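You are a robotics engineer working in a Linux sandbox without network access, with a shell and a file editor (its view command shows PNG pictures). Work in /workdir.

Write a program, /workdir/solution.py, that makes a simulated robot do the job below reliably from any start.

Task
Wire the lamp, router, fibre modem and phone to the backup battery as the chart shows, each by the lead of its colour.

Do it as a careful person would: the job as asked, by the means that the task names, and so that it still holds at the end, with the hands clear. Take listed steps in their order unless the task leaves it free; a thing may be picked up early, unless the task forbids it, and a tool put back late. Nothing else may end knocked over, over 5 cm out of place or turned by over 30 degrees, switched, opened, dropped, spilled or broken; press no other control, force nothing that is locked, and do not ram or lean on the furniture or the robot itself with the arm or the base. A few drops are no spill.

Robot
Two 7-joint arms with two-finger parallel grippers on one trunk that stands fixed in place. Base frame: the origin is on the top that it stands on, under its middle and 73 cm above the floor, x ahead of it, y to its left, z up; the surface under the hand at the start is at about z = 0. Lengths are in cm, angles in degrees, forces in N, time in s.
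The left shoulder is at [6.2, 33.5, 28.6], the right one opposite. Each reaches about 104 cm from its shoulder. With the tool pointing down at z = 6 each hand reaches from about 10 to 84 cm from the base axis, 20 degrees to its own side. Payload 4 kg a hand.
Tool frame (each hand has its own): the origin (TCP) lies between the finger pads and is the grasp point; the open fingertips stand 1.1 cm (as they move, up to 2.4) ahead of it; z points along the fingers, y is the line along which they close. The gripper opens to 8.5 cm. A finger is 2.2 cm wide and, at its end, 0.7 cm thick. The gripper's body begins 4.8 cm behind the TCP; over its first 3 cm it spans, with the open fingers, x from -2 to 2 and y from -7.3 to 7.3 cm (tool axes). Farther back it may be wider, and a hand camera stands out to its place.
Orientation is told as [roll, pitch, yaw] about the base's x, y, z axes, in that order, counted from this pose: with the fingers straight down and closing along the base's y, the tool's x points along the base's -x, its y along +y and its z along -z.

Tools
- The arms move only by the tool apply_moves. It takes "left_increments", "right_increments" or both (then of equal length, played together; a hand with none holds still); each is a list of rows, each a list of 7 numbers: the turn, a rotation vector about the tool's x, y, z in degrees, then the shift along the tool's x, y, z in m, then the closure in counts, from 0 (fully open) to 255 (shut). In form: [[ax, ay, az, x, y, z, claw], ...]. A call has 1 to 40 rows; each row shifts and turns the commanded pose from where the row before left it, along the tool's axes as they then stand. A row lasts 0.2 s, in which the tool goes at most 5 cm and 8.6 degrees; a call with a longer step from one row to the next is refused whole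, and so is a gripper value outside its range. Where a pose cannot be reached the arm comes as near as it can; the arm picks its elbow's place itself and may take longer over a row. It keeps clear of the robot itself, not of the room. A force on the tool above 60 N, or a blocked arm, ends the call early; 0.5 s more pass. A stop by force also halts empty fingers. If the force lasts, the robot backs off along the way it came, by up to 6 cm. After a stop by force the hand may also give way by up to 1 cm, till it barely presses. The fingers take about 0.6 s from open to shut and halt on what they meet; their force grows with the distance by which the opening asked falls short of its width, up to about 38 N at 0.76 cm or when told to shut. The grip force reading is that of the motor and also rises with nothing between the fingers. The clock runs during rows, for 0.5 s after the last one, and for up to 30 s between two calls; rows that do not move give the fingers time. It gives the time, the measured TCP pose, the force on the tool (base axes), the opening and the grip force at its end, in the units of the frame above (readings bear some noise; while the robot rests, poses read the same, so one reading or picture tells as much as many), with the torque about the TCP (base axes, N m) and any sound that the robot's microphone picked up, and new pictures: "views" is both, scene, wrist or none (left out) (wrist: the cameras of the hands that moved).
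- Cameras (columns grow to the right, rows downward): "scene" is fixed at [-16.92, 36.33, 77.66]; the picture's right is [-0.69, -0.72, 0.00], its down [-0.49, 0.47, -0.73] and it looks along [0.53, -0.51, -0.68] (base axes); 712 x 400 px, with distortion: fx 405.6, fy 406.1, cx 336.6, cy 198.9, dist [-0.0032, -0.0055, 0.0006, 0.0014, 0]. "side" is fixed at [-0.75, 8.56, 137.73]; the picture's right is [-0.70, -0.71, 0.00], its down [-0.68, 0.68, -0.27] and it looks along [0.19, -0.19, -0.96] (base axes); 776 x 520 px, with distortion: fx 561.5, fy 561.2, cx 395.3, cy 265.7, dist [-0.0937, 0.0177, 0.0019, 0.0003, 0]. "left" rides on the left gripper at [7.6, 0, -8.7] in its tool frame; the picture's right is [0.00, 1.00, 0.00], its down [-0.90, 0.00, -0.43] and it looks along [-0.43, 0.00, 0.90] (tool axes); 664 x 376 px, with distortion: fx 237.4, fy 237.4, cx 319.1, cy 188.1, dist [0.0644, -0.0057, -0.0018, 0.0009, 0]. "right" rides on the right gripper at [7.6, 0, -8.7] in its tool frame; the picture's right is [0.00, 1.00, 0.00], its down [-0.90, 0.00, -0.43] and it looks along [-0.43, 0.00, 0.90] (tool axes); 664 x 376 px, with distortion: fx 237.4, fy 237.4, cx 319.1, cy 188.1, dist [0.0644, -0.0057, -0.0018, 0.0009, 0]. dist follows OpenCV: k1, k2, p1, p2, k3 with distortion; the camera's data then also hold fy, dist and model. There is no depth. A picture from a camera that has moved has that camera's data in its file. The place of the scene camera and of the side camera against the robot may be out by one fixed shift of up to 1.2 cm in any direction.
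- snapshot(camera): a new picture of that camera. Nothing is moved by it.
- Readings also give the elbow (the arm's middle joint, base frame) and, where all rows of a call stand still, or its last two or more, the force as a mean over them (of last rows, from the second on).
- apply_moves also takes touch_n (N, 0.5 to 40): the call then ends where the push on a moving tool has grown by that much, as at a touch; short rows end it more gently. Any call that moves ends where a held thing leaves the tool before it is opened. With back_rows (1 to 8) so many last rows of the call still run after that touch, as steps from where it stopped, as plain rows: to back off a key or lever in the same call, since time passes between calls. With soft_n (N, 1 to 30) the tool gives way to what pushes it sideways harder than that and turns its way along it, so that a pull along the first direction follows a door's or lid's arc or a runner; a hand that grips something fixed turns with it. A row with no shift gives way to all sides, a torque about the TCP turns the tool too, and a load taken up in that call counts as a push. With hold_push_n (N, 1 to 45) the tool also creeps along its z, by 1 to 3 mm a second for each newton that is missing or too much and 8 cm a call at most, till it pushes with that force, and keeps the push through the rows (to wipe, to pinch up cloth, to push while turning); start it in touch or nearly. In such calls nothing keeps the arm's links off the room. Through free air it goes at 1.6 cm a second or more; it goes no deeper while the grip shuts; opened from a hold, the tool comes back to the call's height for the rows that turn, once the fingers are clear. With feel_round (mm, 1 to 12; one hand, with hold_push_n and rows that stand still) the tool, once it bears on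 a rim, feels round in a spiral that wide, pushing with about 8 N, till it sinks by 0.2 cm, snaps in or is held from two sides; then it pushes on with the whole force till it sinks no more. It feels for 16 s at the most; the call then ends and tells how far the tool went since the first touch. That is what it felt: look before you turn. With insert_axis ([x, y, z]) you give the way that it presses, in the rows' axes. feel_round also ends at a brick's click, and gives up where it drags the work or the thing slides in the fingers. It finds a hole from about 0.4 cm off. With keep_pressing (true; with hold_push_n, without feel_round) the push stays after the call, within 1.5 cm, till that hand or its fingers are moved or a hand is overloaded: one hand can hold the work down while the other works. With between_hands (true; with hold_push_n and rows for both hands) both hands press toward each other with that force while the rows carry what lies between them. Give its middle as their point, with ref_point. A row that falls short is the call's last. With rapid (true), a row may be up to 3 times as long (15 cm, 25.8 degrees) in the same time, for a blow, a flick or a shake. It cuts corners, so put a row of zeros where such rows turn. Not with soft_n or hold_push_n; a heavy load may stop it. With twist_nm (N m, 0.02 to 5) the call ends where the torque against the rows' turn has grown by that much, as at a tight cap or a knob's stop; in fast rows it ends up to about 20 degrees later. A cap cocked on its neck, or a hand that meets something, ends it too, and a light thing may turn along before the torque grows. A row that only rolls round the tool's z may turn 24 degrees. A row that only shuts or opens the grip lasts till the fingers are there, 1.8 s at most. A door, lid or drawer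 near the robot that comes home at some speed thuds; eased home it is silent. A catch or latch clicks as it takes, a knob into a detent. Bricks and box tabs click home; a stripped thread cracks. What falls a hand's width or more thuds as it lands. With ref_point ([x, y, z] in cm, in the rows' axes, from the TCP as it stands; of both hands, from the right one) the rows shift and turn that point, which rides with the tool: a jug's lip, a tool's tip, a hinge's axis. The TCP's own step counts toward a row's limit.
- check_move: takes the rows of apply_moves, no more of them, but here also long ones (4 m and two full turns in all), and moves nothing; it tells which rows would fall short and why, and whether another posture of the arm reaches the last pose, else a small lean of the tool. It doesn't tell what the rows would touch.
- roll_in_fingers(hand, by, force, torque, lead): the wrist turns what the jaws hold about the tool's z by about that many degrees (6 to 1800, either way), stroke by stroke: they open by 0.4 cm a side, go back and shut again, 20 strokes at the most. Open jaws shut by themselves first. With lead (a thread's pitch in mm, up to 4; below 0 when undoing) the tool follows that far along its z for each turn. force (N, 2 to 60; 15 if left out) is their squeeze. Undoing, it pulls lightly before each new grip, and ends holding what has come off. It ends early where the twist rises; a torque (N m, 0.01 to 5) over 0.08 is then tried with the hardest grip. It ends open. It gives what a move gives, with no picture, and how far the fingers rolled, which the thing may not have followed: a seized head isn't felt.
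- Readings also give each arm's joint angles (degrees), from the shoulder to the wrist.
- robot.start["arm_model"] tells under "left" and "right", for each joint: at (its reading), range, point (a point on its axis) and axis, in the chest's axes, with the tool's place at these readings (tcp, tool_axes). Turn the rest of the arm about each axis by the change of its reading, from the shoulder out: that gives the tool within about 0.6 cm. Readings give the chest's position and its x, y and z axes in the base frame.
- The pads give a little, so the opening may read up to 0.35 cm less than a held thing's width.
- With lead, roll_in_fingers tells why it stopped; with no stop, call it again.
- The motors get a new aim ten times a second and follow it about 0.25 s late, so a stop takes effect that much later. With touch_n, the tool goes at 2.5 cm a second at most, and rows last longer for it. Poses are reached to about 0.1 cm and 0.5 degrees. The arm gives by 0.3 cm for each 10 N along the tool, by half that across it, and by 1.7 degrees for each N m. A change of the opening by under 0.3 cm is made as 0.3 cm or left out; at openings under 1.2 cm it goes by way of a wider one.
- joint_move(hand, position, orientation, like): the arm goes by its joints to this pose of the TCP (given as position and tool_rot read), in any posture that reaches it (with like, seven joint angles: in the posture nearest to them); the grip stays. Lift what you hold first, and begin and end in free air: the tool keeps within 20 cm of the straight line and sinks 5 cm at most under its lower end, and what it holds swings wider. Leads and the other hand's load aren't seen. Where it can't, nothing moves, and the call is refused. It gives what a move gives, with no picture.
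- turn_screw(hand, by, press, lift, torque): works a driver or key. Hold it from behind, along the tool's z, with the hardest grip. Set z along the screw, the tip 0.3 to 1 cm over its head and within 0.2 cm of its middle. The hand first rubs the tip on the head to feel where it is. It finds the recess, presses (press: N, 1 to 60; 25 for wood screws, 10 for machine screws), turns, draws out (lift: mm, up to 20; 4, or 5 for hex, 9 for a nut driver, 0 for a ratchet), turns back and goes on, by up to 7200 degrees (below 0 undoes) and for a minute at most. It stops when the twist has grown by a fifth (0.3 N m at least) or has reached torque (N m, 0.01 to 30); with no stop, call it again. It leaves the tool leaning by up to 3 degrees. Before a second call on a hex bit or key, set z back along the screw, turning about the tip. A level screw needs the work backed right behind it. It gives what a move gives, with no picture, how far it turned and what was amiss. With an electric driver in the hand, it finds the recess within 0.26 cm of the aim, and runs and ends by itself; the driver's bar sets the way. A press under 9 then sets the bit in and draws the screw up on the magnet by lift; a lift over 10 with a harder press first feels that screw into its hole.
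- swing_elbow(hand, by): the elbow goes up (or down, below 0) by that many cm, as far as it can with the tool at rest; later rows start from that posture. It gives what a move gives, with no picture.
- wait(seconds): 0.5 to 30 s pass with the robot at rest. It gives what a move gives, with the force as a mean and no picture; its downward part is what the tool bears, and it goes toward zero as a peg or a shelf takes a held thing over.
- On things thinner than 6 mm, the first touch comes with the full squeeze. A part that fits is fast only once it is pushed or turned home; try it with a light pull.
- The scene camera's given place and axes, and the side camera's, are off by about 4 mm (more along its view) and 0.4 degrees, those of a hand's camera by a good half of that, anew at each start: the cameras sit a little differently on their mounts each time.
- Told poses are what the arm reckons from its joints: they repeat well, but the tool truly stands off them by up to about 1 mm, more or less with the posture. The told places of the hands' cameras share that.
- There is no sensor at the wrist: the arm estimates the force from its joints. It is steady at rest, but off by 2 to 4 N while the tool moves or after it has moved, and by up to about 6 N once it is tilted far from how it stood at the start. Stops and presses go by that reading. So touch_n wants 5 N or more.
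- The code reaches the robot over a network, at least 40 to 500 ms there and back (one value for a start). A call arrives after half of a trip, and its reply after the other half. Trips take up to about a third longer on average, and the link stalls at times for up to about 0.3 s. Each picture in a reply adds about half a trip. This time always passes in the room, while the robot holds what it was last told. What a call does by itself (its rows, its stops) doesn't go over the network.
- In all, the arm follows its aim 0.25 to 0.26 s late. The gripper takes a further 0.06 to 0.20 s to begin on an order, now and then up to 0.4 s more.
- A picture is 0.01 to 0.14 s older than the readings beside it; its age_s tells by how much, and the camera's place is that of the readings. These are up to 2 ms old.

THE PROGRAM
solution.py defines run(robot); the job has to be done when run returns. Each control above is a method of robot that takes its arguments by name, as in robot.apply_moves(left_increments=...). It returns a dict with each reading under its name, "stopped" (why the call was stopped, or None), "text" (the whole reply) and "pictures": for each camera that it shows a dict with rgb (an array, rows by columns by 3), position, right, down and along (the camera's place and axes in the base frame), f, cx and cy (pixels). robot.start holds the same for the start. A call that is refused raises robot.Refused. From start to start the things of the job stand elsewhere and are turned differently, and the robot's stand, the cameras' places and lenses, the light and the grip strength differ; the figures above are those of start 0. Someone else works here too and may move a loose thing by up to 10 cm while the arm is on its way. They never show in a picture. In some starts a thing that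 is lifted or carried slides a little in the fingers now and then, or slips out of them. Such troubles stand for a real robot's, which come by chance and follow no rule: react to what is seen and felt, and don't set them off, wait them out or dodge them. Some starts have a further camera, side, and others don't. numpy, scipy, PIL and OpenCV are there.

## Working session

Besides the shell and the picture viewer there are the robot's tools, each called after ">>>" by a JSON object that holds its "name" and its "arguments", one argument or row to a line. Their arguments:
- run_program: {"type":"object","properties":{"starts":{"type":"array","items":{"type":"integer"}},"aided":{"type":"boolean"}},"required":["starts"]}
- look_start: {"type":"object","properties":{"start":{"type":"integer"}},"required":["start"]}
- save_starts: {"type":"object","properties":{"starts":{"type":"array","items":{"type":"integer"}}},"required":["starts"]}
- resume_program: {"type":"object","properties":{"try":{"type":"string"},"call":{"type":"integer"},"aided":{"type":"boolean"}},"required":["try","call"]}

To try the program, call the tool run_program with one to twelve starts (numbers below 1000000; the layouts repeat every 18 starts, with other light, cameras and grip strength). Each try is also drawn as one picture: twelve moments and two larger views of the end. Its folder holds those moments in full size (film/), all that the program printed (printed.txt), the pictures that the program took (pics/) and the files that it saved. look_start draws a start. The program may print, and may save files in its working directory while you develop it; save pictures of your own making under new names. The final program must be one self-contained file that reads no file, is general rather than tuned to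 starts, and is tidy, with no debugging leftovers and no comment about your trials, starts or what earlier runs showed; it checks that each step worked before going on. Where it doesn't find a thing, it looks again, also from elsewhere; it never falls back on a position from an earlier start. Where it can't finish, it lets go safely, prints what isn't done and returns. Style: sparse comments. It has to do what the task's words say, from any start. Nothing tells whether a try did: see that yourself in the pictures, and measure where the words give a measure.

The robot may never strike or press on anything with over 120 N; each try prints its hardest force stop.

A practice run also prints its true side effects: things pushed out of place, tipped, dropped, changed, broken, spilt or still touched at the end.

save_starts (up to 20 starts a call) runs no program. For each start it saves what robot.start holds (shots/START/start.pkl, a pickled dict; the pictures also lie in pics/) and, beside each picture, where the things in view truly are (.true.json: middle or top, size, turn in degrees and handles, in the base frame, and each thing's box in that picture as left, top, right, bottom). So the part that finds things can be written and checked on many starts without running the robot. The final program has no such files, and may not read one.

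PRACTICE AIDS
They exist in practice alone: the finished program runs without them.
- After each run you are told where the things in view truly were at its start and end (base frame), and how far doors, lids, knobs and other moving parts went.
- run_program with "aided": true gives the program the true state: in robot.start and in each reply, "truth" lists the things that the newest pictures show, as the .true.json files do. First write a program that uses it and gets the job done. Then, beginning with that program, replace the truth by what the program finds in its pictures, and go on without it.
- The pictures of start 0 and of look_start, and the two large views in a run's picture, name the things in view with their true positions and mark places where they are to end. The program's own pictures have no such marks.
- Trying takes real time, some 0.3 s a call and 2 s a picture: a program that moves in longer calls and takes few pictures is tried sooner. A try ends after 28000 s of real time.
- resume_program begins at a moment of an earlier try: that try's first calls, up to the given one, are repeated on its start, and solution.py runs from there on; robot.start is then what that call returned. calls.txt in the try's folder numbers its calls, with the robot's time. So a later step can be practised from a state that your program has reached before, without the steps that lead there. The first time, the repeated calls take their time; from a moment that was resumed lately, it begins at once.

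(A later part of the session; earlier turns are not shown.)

```bash
cd /workdir/dev; wc -l p*.py; cat p9_job.py
```

```text
  364 p1_core.py
  124 p2_row.py
  103 p3_chart.py
  257 p4_plug.py
   47 p5_room.py
  116 p6_survey.py
   86 p7_grip.py
  200 p8_plan.py
  310 p9_job.py
 1607 total
class Job(Planner):
    def __init__(self, robot):
        super().__init__(robot)
        self.plan_in_hand, self.hold = None, None
        self.unchecked = set()
        self.attempts = collections.Counter()

    def near(self, pose, away=0.0):
        """A pose drawn back along the fingers, with its yaw counted as the hand's is."""
        pose = drawn_back(pose, away)
        pose[5] = self.arm.aim[5] + wrap(pose[5] - self.arm.aim[5])
        return pose

    def outward(self, pose, least):
        """A pose moved away from the row until it is at least so far before it."""
        return shifted(pose, -self.room.row.inward * max(least - self.room.row.local(pose[:3])[0], 0))

    def side_view(self):
        """A view from beside the hand's place, which shows a plug's height and tilt."""
        arm, back = self.arm, self.arm.aim.copy()
        for reach, drop in (10, 3), (-10, 3), (7, 0), (-7, 0):
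            aside = shifted(back, reach * heading(back[5] + 90) - drop * UP)
            if (arm.reaches(aside) and self.room.clearance(between([back, aside], 2.0, 10.0), arm.width) > 0.8
                    and arm.chain.ease(arm.joints[None], [back, aside])[0] > 0.3):
                arm.go(aside)
                view = arm.look()
                arm.go(back)
                return [view]
        return []

    def locate(self, plan):
        """The plug's pose from close by, with the hand ending just over it."""
        arm, colour, views = self.arm, plan.colour, [self.arm.look()]
        plug = fit_plug(views, colour, plan.plug.pose, LYING)
        log('high', plug, np.round(crowding(views, colour, plug, plan.style), 2), f'bw{backwards(views, colour, plug):.2f}')  # DEV
        if (plug.filled - plug.spilt < 0.4 or np.linalg.norm(plug.middle - plan.plug.middle) > 1.2
                or abs(wrap(plug.yaw - plan.plug.yaw)) > 25 or plan.kind == "direct" and backwards(views, colour, plug) > 0.5):
            raise Setback(f"the {colour} plug is not where it was")
        side = self.side_view()
        arm.go(self.near(grip_pose(plug, plan.style), 3.5), touch_n=10)
        views += side + [arm.look()]
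        free = fit_plug(views, colour, plug.pose, [0.5, 0.5, 0.5, 10, 10 * len(side), 10])
        flat = fit_plug(views, colour, plug.pose, [0.5, 0.5, 0, 0, 0, 10])
        log('low', flat, 'free', free)  # DEV
        if free.filled - free.spilt < 0.4:
            raise Setback(f"the {colour} plug has moved")
        steepest = np.degrees(np.arcsin(np.clip((free.middle[2] - 0.72) / 1.25, 0, 0.5)))
        pitch = np.clip(free.pose[4], -steepest, steepest)
        return Plug([*free.middle, 0, pitch, free.yaw]) if free.middle[2] > 0.95 or abs(pitch) > 7 else flat

    def locate_cable(self, plan):
        view, handle = self.arm.look(), plan.plug
        offsets = np.arange(-2.0, 2.01, 0.05)
        tint = view.sample(view.tints[plan.colour], grid(handle.middle, *handle.axes.T[:2], np.arange(-1, 1.1, 0.1), offsets))
        profile = ndimage.gaussian_filter1d(tint.mean(1), 3)
        best = np.argmax(profile * (1 - 0.3 * np.abs(offsets)))
        if profile[best] < 0.3:
            raise Setback(f"the {plan.colour} lead is not where it was")
        return Plug(shifted(handle.pose, offsets[best] * handle.axes[:, 1]))

    def grasp(self, plan, plug):
        arm, pose = self.arm, self.near(grip_pose(plug, plan.style))
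        arm.go(self.near(pose, 2.5), touch_n=10)
        arm.move(pose, step=0.4, touch_n=8)
        if arm.off(pose) > 0.35:
            raise Setback(f"a finger met something beside the {plan.colour} plug")
        arm.jaws(0)
        least, most = {"move": (1.0, 2.4), "tug": (0.05, 0.6)}.get(plan.kind, (1.35, 2.4 if plan.style.floor == LOW else 1.8))
        if not least < arm.width < most:
            raise Setback(f"the fingers did not close on the {plan.colour} lead alone")
        plug = Plug(raised(plug.pose, max(plug.middle[2], arm.width / 2 - 0.05)))  # it may stand on an edge
        self.plan_in_hand, self.hold = plan, Hold(arm.pose, plug, plan.style)
        arm.heard.discard("snap")

    def let_go(self):
        """Opens the fingers and leaves outward, as things may overhang the row."""
        arm = self.arm
        self.hold, arm.wary = None, True
        arm.jaws(2.0 if arm.width < 1 else 2.8)
        clear = drawn_back(arm.aim, 2.5)
        arm.move(clear, self.outward(raised(clear, clear[2] + 3), 6.5), touch_n=SNAG)

    def lay_down(self, pose):
        arm, plan = self.arm, self.plan_in_hand
        arm.move(raised(pose, pose[2] + 2), touch_n=SNAG)
        arm.move(raised(arm.aim, pose[2] + 0.1), step=0.4, touch_n=7)
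        if plan.socket is not None:
            self.laid[plan.colour] = plan.socket, arm.pose[:3]
        self.let_go()

    def put_aside(self):
        """Lays down what the hand holds on a bare place nearby, well before the row."""
        arm, row, plug = self.arm, self.room.row, self.hold.plug_at(self.arm.pose)
        back = self.outward(arm.aim, 6.5)
        high = max(back[2], 8.5)
        (before, aside), level = row.local(back[:3]), self.plan_in_hand.plug.middle[2]
        spots = [Plug(np.r_[row.at(max(before + out, CLOSE + 0.5), aside + along, level), 0, 0, plug.yaw])
                 for out in range(-4, 11, 2) for along in range(-8, 9, 2)]
        for spot in sorted(spots, key=lambda spot: 200 * self.clutter(spot) + np.linalg.norm((spot.middle - plug.middle)[:2])):
            pose = self.hold.pose_for(spot, arm.aim[5])
            path = [back, raised(back, high), raised(pose, high), pose]
            if (arm.reaches(pose) and self.tethered(self.plan_in_hand.colour, [pose]) and self.room.clearance([pose], 2.8) > 0.4
                    and arm.chain.ease(arm.joints[None], path)[0] > 0.1):
                if not arm.move(*path[:-1], touch_n=SNAG):
                    arm.move(self.outward(shifted(arm.aim, 4 * arm.pull()), 6.5), touch_n=SNAG)
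                    pose = raised(arm.aim, pose[2])
                return self.lay_down(pose)
        self.lay_down(raised(back, TIP + 0.3))

    def stands_out(self, colour, socket):
        """How far a plug stands out of its socket: infinite if it is not there, not a number if that can't be seen."""
        view, home = self.arm.look(), self.room.plug_in(socket)
        body = home.place([[[x, y, 0] for x in (-1.2, -0.8, -0.4) for y in (-0.5, 0, 0.5)]])
        own, hidden_part = view.sample(view.deep_tints[colour], body).mean(), foreign(view, colour, body).mean()
        out = overhang(view, colour, home, -1)
        log('seated', [round(float(out), 2)], f'f{own:.2f}')  # DEV
        if own < 0.6 * (1 - hidden_part):
            return np.inf
        return min(out, 0.8) if out > -0.35 else np.nan

    def push_home(self, colour, socket, forces=PUSHES):
        """Pushes the held plug until it snaps in. One that has never snapped is drawn out again."""
        arm, inward = self.arm, self.room.row.inward
        for force in forces:
            arm.move(shifted(arm.aim, (0.6 + force / 12) * inward), step=0.25, touch_n=force)
            log('pushed', force, [round(float((self.hold.plug_at(arm.pose).middle - self.room.plug_in(socket).middle) @ inward), 2)], "snap" in arm.heard)  # DEV
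            if "snap" in arm.heard:
                self.room.seated.add(socket)
                self.laid.pop(colour, None)
                break
        if socket not in self.room.seated:
            arm.move(shifted(arm.aim, -STANDOFF * inward), step=0.3, touch_n=40)
            raise Setback(f"the {colour} plug would not go home")
        self.let_go()

    def insert(self, colour, socket):
        """Lines the pin up, feels for the hole if it meets the rim, and pushes the plug home."""
        arm, hold, room, inward = self.arm, self.hold, self.room, self.room.row.inward
        miss = np.zeros(3)

        def at(out):
            return shifted(hold.pose_for(room.plug_in(socket, out), arm.aim[5]), miss)

        def gap():
            return (room.plug_in(socket).middle - hold.plug_at(arm.pose).middle) @ inward

        def pin_off():
            off = hold.plug_at(arm.pose).place([PLUG_HALF[0] + PIN / 2, 0, 0]) - room.sockets[socket]
            return off - inward * (off @ inward)

        arm.go(at(STANDOFF), touch_n=SNAG)
        view, plug = arm.look(), hold.plug_at(arm.pose)
        log('inhand', np.array([sideways(view, colour, plug), overhang(view, colour, plug, 1), overhang(view, colour, plug, -1), boot_shows(view, colour, plug, 0)]))  # DEV
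        if arm.width < 1.0 or not pin_ahead(view, colour, plug) or abs(overhang(view, colour, plug, -1)) > 0.45:
            raise Setback(f"the {colour} plug slid in the fingers")
        hold.offset[1] = np.clip(sideways(view, colour, plug), -0.25, 0.25)
        arm.go(at(PIN + 0.5), touch_n=SNAG)
        self.unchecked.add(socket)
        miss -= 0.4 * pin_off()
        arm.move(at(PIN + 0.3), at(-0.1), step=0.2, touch_n=6)
        log('touch', pin_off() - gap() * inward)  # DEV
        if gap() > 0.75:
            arm.play([arm.aim] * 2, hold_push_n=10, feel_round=5, insert_axis=(inward @ axes_of(arm.aim)).tolist())
            log('felt', pin_off() - gap() * inward)  # DEV
            if gap() > 0.75:
                arm.move(at(STANDOFF), touch_n=30)
                raise Setback(f"the {colour} plug missed its socket")
            miss = pin_off()
            arm.move(at(gap()))
        self.push_home(colour, socket)
        if self.stands_out(colour, socket) < HOME:
            self.unchecked.discard(socket)

    def carry_out(self, plan):
        arm, pose = plan.arm, grip_pose(plan.plug, plan.style)
        self.bring(arm, [drawn_back(pose, HOVER), pose, *plan.route], plan.style.opening)
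        self.grasp(plan, self.locate_cable(plan) if plan.kind == "tug" else self.locate(plan))
        if plan.kind == "direct":
            view, plug = arm.look(), self.hold.plug_at(arm.pose)
            log('gripped', np.array([overhang(view, plan.colour, plug, 1), overhang(view, plan.colour, plug, -1), boot_shows(view, plan.colour, plug, 0)]))  # DEV
            if not pin_ahead(view, plan.colour, plug):
                raise Setback(f"the {plan.colour} plug is not held with its pin ahead")
        turn = np.r_[np.zeros(5), 360 * np.round((arm.aim[5] - plan.route[0][5]) / 360)]
        route = [pose + turn for pose in plan.route]
        arm.go(route[0], step=0.25, touch_n=SNAG)
        arm.go(*route[1:-1], touch_n=SNAG)
        if plan.kind == "direct":
            self.insert(plan.colour, plan.socket)
        else:
            self.lay_down(route[-1])
        if plan.kind != "tug":
            self.forget(plan.plug.middle)

    def urgency(self, colour):
        """Plugs near the row or bound for the battery come first, then the leads with the least slack.

        So no lead is caught by a finished one when it has to be pulled tight."""
        for plug, socket in self.pairs(colour)[:1]:
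            if not self.ends(colour) and (socket < len(OUTLETS) or self.before(plug) < CLOSE):
                return self.attempts[colour] // 8, 0, self.before(plug)
        return self.attempts[colour] // 8, 1, -np.linalg.norm(np.subtract(*self.room.sockets[list(self.wiring[colour])]))

    def connect_next(self):
        log('ROUND')  # DEV
        self.table = []
        self.look_over(self.arm, 4 * self.arm.side)
        for colour in sorted(self.plugs, key=self.urgency):
            self.attempts[colour] += 1
            self.search(colour)
            t0 = time.process_time()  # DEV
            log('CONNECT', colour, 9)  # DEV
            if plan := self.plan(colour):
                log('plan', plan.kind + '_other' * (plan.socket is None), plan.arm.name, plan.plug, tuple(plan.style), f'{time.process_time() - t0:.1f}s', 'socket', plan.socket if plan.socket is not None else 9)  # DEV
                return self.carry_out(plan)
        raise Setback("no loose plug can be taken hold of")

    def inspect(self, socket):
        """Looks whether a socket has its plug, and presses it again, as a pull on its cable may have drawn it out a little."""
        colour = next(colour for colour, sockets in self.wiring.items() if socket in sockets)
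        log('INSPECT', colour, socket)  # DEV
        home = self.room.plug_in(socket)
        for arm, style in itertools.product((self.arm, self.other(self.arm)), UPRIGHT[1::2]):
            pose = grip_pose(home, style)
            path = [self.outward(drawn_back(pose, 6), 6.5), pose]
            if arm.ease(path) > 0.15:
                break
        self.bring(arm, path, 3.0)
        out = self.stands_out(colour, socket)
        if out == np.inf:
            self.room.seated.discard(socket)
        else:
            fast = socket in self.room.seated and not out > HOME
            if socket in self.room.seated:
                self.unchecked.discard(socket)
            plug = self.room.plug_in(socket, np.fmax(out, 0))
            self.grasp(Plan("press", colour, socket, Plug(raised(plug.pose, PLUG_HALF[2])), style, arm, []), plug)
            self.push_home(colour, socket, PUSHES[:1] if fast else PUSHES)
        self.unchecked.discard(socket)

    def shake_off(self):
        """Sheds a cable that has caught on a finger: the hand gives way, opens and turns that finger away from the pull."""
        arm, pull = self.arm, self.arm.pull()
        low = self.outward(np.r_[(arm.aim[:3] + 5 * pull)[:2], 9, 0, 0, arm.aim[5]], 10)
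        if self.room.clearance([(arm.aim + low) / 2, low]) < 0.5:
            low = raised(self.outward(low, 13), 15)
        arm.move(low, touch_n=2 * SNAG)
        arm.jaws(OPEN)
        joints, across = arm.joints[None], bearing(pull) - low[5]
        for turn in sorted(wrap([across - 90, across + 90]), key=abs, reverse=True):
            for share in 1, 0.75, 0.5:
                turned = low + np.r_[np.zeros(5), share * turn]
                path = [low, turned, raised(turned, 24)]
                if arm.chain.ease(joints, path)[0] > 0.1 and self.room.clearance(between(path, 2.0, 10.0)) > 0.5:
                    log('shake', turn, share)  # DEV
                    if arm.move(*path[1:], touch_n=SNAG):
                        return
                    arm.move(raised(arm.aim, low[2]), low, touch_n=2 * SNAG)
                    break

    def recover(self):
        """Frees the hand and lifts it."""
        if self.hold is not None and self.arm.width > 0.05:
            self.put_aside()
        elif self.arm.aim[2] < OVER - 5 or self.hold is not None:
            self.let_go()
        if self.arm.stopped and self.wiring:
            log('SETBACK shake off')  # DEV
            self.shake_off()

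    def attempt(self, step, *arguments):
        try:
            step(*arguments)
        except Setback as setback:
            log('SETBACK', setback)  # DEV
            self.recover()

    def popped(self):
        return any("pop" in arm.heard for arm in self.arms)

    def work(self):
        self.wiring = self.survey()
        seated, everything = self.room.seated, set(range(len(self.room.sockets)))
        for _ in range(ROUNDS):
            if seated != everything:
                self.attempt(self.connect_next)
            if seated == everything or self.popped():
                self.unchecked |= seated
                self.left.heard, self.right.heard = set(), set()
            for socket in sorted(self.unchecked, key=lambda socket: -self.arm.side * self.room.sockets[socket][1]):
                self.attempt(self.inspect, socket)
            if seated == everything and not self.unchecked:
                self.attempt(self.arm.park)
                if not self.popped():
                    return

    def undone(self):
        if not self.wiring:
            return ["no lead is plugged in"]
        return [f"the {colour} lead is not plugged into {end}" for colour, sockets in self.wiring.items()
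                for socket, end in zip(sockets, ("the battery", "its device")) if socket not in self.room.seated]


def run(robot):
    job = Job(robot)
    for step in job.work, job.recover, job.left.park, job.right.park:
        try:
            step()
        except Setback as setback:
            print("Trouble:", setback)
    print("Not done: " + "; ".join(job.undone()) if job.undone() else "All four leads are plugged in.")
```

```bash
cd /workdir/dev; cat p1_core.py; cat trace.py; cat build.sh
```

```text
"""Wires four devices to the backup battery as the wall chart shows.

Lengths are in cm and angles in degrees. A pose is [x, y, z, roll, pitch, yaw].
"""
import collections
import functools
import itertools

import cv2
import numpy as np
from scipy import ndimage
from scipy.optimize import least_squares
from scipy.spatial.transform import Rotation

DOWN = np.diag([-1.0, 1.0, -1.0])
UP = np.array([0.0, 0.0, 1.0])
WRIST = 30.95  # from the wrist's centre to the TCP
HIGH = 31.0  # a TCP this high clears every device
OVER = 12.0  # and this high, every plug and lead
OPEN = 8.55
SNAG = 14  # a guarded move ends at this force, in N


class Setback(Exception):
    """A step did not work out."""


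def axes_of(pose):
    return Rotation.from_euler("xyz", np.asarray(pose, float)[..., 3:], degrees=True).as_matrix() @ DOWN


def heading(yaw):
    return np.array([np.cos(np.radians(yaw)), np.sin(np.radians(yaw)), 0.0])


def bearing(way):
    return np.degrees(np.arctan2(way[1], way[0]))


def wrap(angle):
    return (np.asarray(angle) + 180.0) % 360.0 - 180.0


def unit(v):
    return v / np.linalg.norm(v, axis=-1, keepdims=True)


def shifted(pose, by):
    return np.r_[pose[:3] + by, pose[3:]]


def raised(pose, z):
    return np.r_[pose[:2], z, pose[3:]]


def overhead(pose):
    return raised(pose, max(pose[2], OVER))


def between(poses, step, turn):
    """The poses after the first, filled in to steps no longer than those given."""
    out = []
    for a, b in zip(poses, poses[1:]):
        n = max(np.linalg.norm((b - a)[:3]) / step, np.linalg.norm((b - a)[3:]) / turn, 1)
        out += list(np.linspace(a, b, int(np.ceil(n)) + 1)[1:])
    return out


class View:
    """A picture with its camera; mount is a correction (shift, turn) in the camera's own axes."""

    def __init__(self, picture, mount=np.zeros(6)):
        self.picture = picture
        self.rgb = np.asarray(picture["rgb"])
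        told = np.array([picture["right"], picture["down"], picture["along"]], float)
        self.axes = Rotation.from_rotvec(mount[3:], degrees=True).as_matrix() @ told
        self.position = np.array(picture["position"], float) + mount[:3] @ told
        self.focal = np.array([picture["f"], picture.get("fy", picture["f"])], float)
        self.centre = np.array([picture["cx"], picture["cy"]], float)
        self.dist = np.array(picture.get("dist", np.zeros(5)), float)

    def tints(self):
        return tints(self.rgb)

    def deep_tints(self):
        """Tints that hold up in the gripper's shadow."""
        return tints(self.rgb, 0.1)

    def project(self, points):
        """Pixels of points; those behind the camera or far to its side fall outside the picture."""
        q = (np.asarray(points, float) - self.position) @ self.axes.T
        depth = np.maximum(q[..., 2], 0.5 * np.hypot(q[..., 0], q[..., 1]) + 1e-6)
        x, y = q[..., 0] / depth, q[..., 1] / depth
        k1, k2, p1, p2, k3 = self.dist
        r = x * x + y * y
        g = 1 + r * (k1 + r * (k2 + r * k3))
        u = x * g + 2 * p1 * x * y + p2 * (r + 2 * x * x)
        v = y * g + p1 * (r + 2 * y * y) + 2 * p2 * x * y
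        return np.stack([u, v], -1) * self.focal + self.centre

    def rays(self, pixels):
        matrix = np.array([[self.focal[0], 0, self.centre[0]], [0, self.focal[1], self.centre[1]], [0, 0, 1]])
        flat = cv2.undistortPoints(np.asarray(pixels, float).reshape(-1, 1, 2), matrix, self.dist).reshape(-1, 2)
        return np.c_[flat, np.ones(len(flat))] @ self.axes

    def sample(self, image, points, outside=0):
        """The image's values at a two-dimensional array of points."""
        uv = self.project(points).astype(np.float32)
        return cv2.remap(image, uv[..., 0], uv[..., 1], cv2.INTER_LINEAR, borderValue=(outside,) * 3)


def grid(origin, across, down, columns, rows):
    """Points origin + column * across + row * down, as rows by columns by 3."""
    return origin + columns[None, :, None] * np.asarray(across) + rows[:, None, None] * np.asarray(down)


class Chain:
    """Kinematics of one arm, for many postures at a time."""

    def __init__(self, start, name):
        model = start["arm_model"][name]
        chest, origin = np.array(start["chest axes"], float), np.array(start["chest position"], float)
        self.at = np.array(model["at"], float)
        self.low, self.high = np.array(model["range"], float).T
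        self.points = np.array(model["point"]) @ chest + origin
        self.hinges = unit(np.array(model["axis"]) @ chest)
        self.tcp = np.array(model["tcp"]) @ chest + origin
        self.tool = (np.array(model["tool_axes"]) @ chest).T
        self.shoulder = self.points[1]
        _, tool, points, hinges = self.forward(np.zeros((1, 7)))
        self.upright = tool[0]
        self.sense = np.sign(hinges[0] @ [0, 1, 1])
        self.upper, self.fore = np.diff(points[0, [1, 3, 5], 2])

    def forward(self, q):
        frame, shift = np.tile(np.eye(3), (len(q), 1, 1)), np.zeros((len(q), 3))
        points, hinges = [], []
        for point, hinge, angle in zip(self.points, self.hinges, np.radians(q - self.at).T):
            points.append(frame @ point + shift)
            hinges.append(frame @ hinge)
            frame = frame @ Rotation.from_rotvec(np.outer(angle, hinge)).as_matrix()
            shift = points[-1] - frame @ point
        return frame @ self.tcp + shift, frame @ self.tool, np.stack(points, 1), np.stack(hinges, 1)

    def span(self, pose):
        return np.linalg.norm(pose[:3] - WRIST * axes_of(pose)[:, 2] - self.shoulder)

    def reaches(self, pose):
        return 26.0 < self.span(pose) < self.upper + self.fore - 1.5

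    def postures(self, pose, swivels):
        """Joint angles for a pose, with the elbow swung from the top by each of the swivels."""
        tool = axes_of(pose)
        line = pose[:3] - WRIST * tool[:, 2] - self.shoulder
        span, along = np.linalg.norm(line), unit(line)
        ahead = (self.upper**2 - self.fore**2 + span**2) / (2 * span)
        top = unit(UP - along * along[2])
        out = []
        for swivel in np.radians(swivels):
            side = top * np.cos(swivel) + np.cross(along, top) * np.sin(swivel)
            elbow = ahead * along + np.sqrt(max(self.upper**2 - ahead**2, 1.0)) * side
            upper, fore = unit(elbow), unit(line - elbow)
            hinge = unit(np.cross(upper, fore))
            a, b, c = Rotation.from_matrix(np.c_[np.cross(hinge, upper), hinge, upper]).as_euler("ZYZ", degrees=True)
            wrist = np.c_[np.cross(hinge, fore), hinge, fore].T @ tool @ self.upright.T
            rest = [np.degrees(np.arccos(upper @ fore)), *Rotation.from_matrix(wrist).as_euler("ZYZ", degrees=True)]
            out += [[a, b, c, *rest], [a + 180, -b, c + 180, *rest]]
        return wrap(np.array(out) * self.sense)

    def towards(self, q, pose):
        """The least change of the joints that brings the tool to a pose nearby."""
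        target = axes_of(pose)
        for _ in range(2):
            tcp, tool, points, hinges = self.forward(q)
            error = np.c_[(pose[:3] - tcp) / 30, Rotation.from_matrix(target @ tool.transpose(0, 2, 1)).as_rotvec()]
            rates = np.concatenate([np.cross(hinges, tcp[:, None] - points) / 30, hinges], 2)
            weights = np.linalg.solve(rates.transpose(0, 2, 1) @ rates + 1e-4 * np.eye(6), error[..., None])
            q = q + np.degrees(rates @ weights)[..., 0]
        return q, points

    def ease(self, q, poses):
        """The least margin of each posture along a path, from joint limits and the room; 1 is ample."""
        worst = np.full(len(q), 1.0)
        side = np.sign(self.shoulder[1])
        for pose in [poses[0]] + between(poses, 5.0, 12.0):
            q, points = self.towards(q, pose)
            limits = np.minimum(q - self.low, self.high - q) / [30, 20, 30, 4, 30, 12, 25]
            elbow = points[:, 3]
            room = np.c_[(np.where(side > 0, 47, 62) - side * elbow[:, 1]) / 5,
                         (np.hypot(elbow[:, 0], elbow[:, 1]) - 13) / 6,
                         (elbow[:, 2] - 28) / 8,
                         (np.abs(q[:, 5]) + 8) / 25]
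            worst = np.minimum(worst, np.c_[limits, room].min(1))
        return worst


class Arm:
    def __init__(self, robot, name):
        self.robot, self.name = robot, name
        self.chain = Chain(robot.start, name)
        self.side = 1 if name == "left" else -1
        self.rest = np.array([32.0, 38.0, HIGH] if self.side > 0 else [34.0, -56.0, HIGH])
        self.mount = np.zeros(6)
        self.claw = 0
        self.heard = set()
        self.wary = False  # a cable may hang on the fingers until the hand has been up high
        self.shots = 0  # DEV
        self.aim = np.zeros(6)
        self.read(robot.start, True)

    def read(self, reply, adopt=False):
        """Takes in a reply. The aim follows the readings only after a stop or a miss."""
        self.pose = np.r_[reply[self.name + "_position"], reply[self.name + "_tool_rot"]].astype(float)
        self.pose[5] = self.aim[5] + wrap(self.pose[5] - self.aim[5])
        self.joints = np.array(reply[self.name + "_joint angles"], float)
        self.force = np.array(reply[self.name + "_force"], float)
        self.width = reply[self.name + "_width"]
        self.stopped = reply["stopped"]
        self.wary &= bool(self.stopped) or self.pose[2] < 25
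        self.listen(reply)
        if adopt or self.stopped or self.off(self.aim) > 0.6:
            self.aim = self.pose.copy()

    def listen(self, reply):
        sounds = reply["text"].partition("heard:")[2].partition("\n")[0]
        self.heard |= {sound for sound in ("snap", "pop") if sound in sounds}

    def off(self, pose):
        return max(np.linalg.norm((self.pose - pose)[:3]), np.linalg.norm(wrap((self.pose - pose)[3:])) / 4)

    def pull(self):
        """The level direction in which something draws the hand, or zeros."""
        level = self.force * [1, 1, 0]
        return unit(level) if np.linalg.norm(level) > 2.5 else np.zeros(3)

    def rows(self, poses):
        out = []
        for a, b in zip([self.aim] + poses, poses):
            frame = axes_of(a)
            turn = Rotation.from_matrix(frame.T @ axes_of(b)).as_rotvec(degrees=True)
            out.append([float(v) for v in (*turn, *((b - a)[:3] @ frame / 100), self.claw)])
        return out

    def call(self, control, **arguments):
        try:
            return control(**arguments)
        except self.robot.Refused as refusal:
            raise Setback(str(refusal))

    def play(self, poses, **options):
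        reply = self.call(self.robot.apply_moves, **{self.name + "_increments": self.rows(poses)}, **options)
        path, self.aim = [self.aim, *poses], poses[-1].copy()
        self.read(reply, "hold_push_n" in options)
        if "row's line" in (self.stopped or ""):
            self.aim = min(between(path, 0.02, 0.5), key=self.off)
        trace(self, 'play', poses[-1], reply, options)  # DEV
        return reply

    def move(self, *poses, step=4.0, **options):
        """Goes straight from pose to pose, and tells whether it arrived."""
        path = between([self.aim, *poses], step, 7.0)
        if self.wary:
            options.setdefault("touch_n", SNAG)
        for i in range(0, len(path), 40):
            self.play(path[i:i + 40], **options)
            if self.stopped:
                return False
        return self.off(poses[-1]) < 0.6

    def go(self, *poses, **options):
        if not self.move(*poses, **options):
            raise Setback(self.stopped or f"the {self.name} hand fell short")
        self.aim += 0.4 * (self.pose - self.aim)  # keeps the reckoning of the aim from drifting

    def jaws(self, opening):
        self.claw = claw_for(opening)
        self.play([self.aim])

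    def look(self):
        reply = self.call(self.robot.snapshot, camera=self.name)
        self.listen(reply)
        self.shots += 1  # DEV
        log('   look', self.name, self.shots, self.aim)  # DEV
        return View(reply["pictures"][self.name], self.mount)

    def posture_for(self, poses):
        """The best posture in which to begin a path, and its margin."""
        if not all(self.chain.reaches(pose) for pose in poses):
            return None, -1.0
        swivels = np.arange(-60, 61, 15)
        q = self.chain.postures(poses[0], swivels)
        ease = self.chain.ease(q, poses)
        best = np.argmax(ease - np.abs(q - self.joints).sum(1) / 3000 - np.abs(np.repeat(swivels, 2)) / 400)
        return q[best], ease[best]

    def staging(self, pose):
        """A high pose, turned like the one given, at which the arm may take a new posture."""
        return np.array([32.0, 6.0 if self.side > 0 else -12.0, HIGH, 0, 0, pose[5]])

    def take_posture(self, pose, like):
        if self.pose[2] < HIGH - 1:
            self.rise()
        reply = self.call(self.robot.joint_move, hand=self.name, position=pose[:3].tolist(),
                          orientation=wrap(pose[3:]).tolist(), like=like.tolist())
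        self.aim = pose.copy()
        self.read(reply)
        trace(self, 'joint', pose, reply, like.round())  # DEV
        if self.off(pose) > 0.6:
            raise Setback(f"the {self.name} arm did not reach its posture")

    def lift(self):
        if self.aim[2] < OVER - 0.5:
            self.go(overhead(self.aim), touch_n=SNAG)

    def rise(self):
        """Lifts the hand clear of the devices, nearer to its own shoulder where it is far out."""
        self.lift()
        top = np.r_[min(self.aim[0], 32.0), self.aim[1], HIGH, 0, 0, self.aim[5]]
        while self.chain.span(top) > 68:
            top[1] += self.side * 2.0
        self.move(top)
        if self.stopped or self.pose[2] < 20:
            raise Setback(f"the {self.name} hand could not rise")

    def reaches(self, pose):
        """Whether the pose is within reach and leaves room for the other hand at its rest."""
        return self.chain.reaches(pose) and self.side * pose[1] > -38 + 17 * (self.side < 0)

    def ease(self, poses):
        if not all(self.reaches(pose) for pose in poses):
            return -1.0
        return self.posture_for([self.staging(poses[0]), overhead(poses[0]), *poses])[1]

    def travel(self, poses, fits):
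        """Goes to the first pose from above, in a posture that suits the rest; fits tells if a path is free."""
        poses = [overhead(poses[0]), *poses]
        self.lift()
        self.aim[5] = poses[0][5] + wrap(self.aim[5] - poses[0][5])
        direct = [self.aim, *poses]
        if self.chain.ease(self.joints[None], direct)[0] < 0.6 or not fits(between(direct[:2], 2.0, 10.0)):
            staging = self.staging(poses[0])
            like, ease = self.posture_for([staging, *poses])
            if ease < 0.1:
                raise Setback(f"the {self.name} arm has no posture for this path")
            self.take_posture(staging, like)
        self.go(*poses[:2])

    def park(self):
        if np.linalg.norm(self.pose[:3] - self.rest) < 2:
            return
        options = []
        for yaw in (-90, 0, 60) if self.side < 0 else (60, 100, -30):
            pose = np.r_[self.rest, 0, 0, yaw]
            like, ease = self.posture_for([pose])
            options.append((ease - np.abs(like - self.joints).sum() / 500, pose, like))
        self.take_posture(*max(options, key=lambda option: option[0])[1:])


def claw_for(opening):
    return float(np.clip(255 * (1 - opening / OPEN), 0, 255))


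import pickle, time, traceback
np.set_printoptions(precision=2, suppress=True, linewidth=200)
_log = open('log.txt', 'w', buffering=1)
def log(*a): print(*a, file=_log)
def trace(arm, kind, pose, reply, extra):
    f = lambda v, n=1: ' '.join(f'{x:.{n}f}' for x in v)
    more = [l for l in reply['text'].split('\n') if l and not l.startswith(('left', 'right', 'chest', 't:'))]
    log(f"   t{reply['t']:.0f} {arm.name[0]} {kind} [{f(pose[:3],2)}|{f(pose[3:],0)}] err [{f((arm.pose-pose)[:3],2)}|{f(wrap(arm.pose-pose)[3:])}] F [{f(arm.force)}] w{arm.width} q[{f(arm.joints,0)}] {extra if len(extra) else ''} {more or ''}")
#!/bin/bash
# usage: build.sh [test file]
cd /workdir/dev
cat p1_core.py trace.py p[2-9]_*.py $1 > ../solution.py
python3 -m py_compile ../solution.py && wc -l ../solution.py
```

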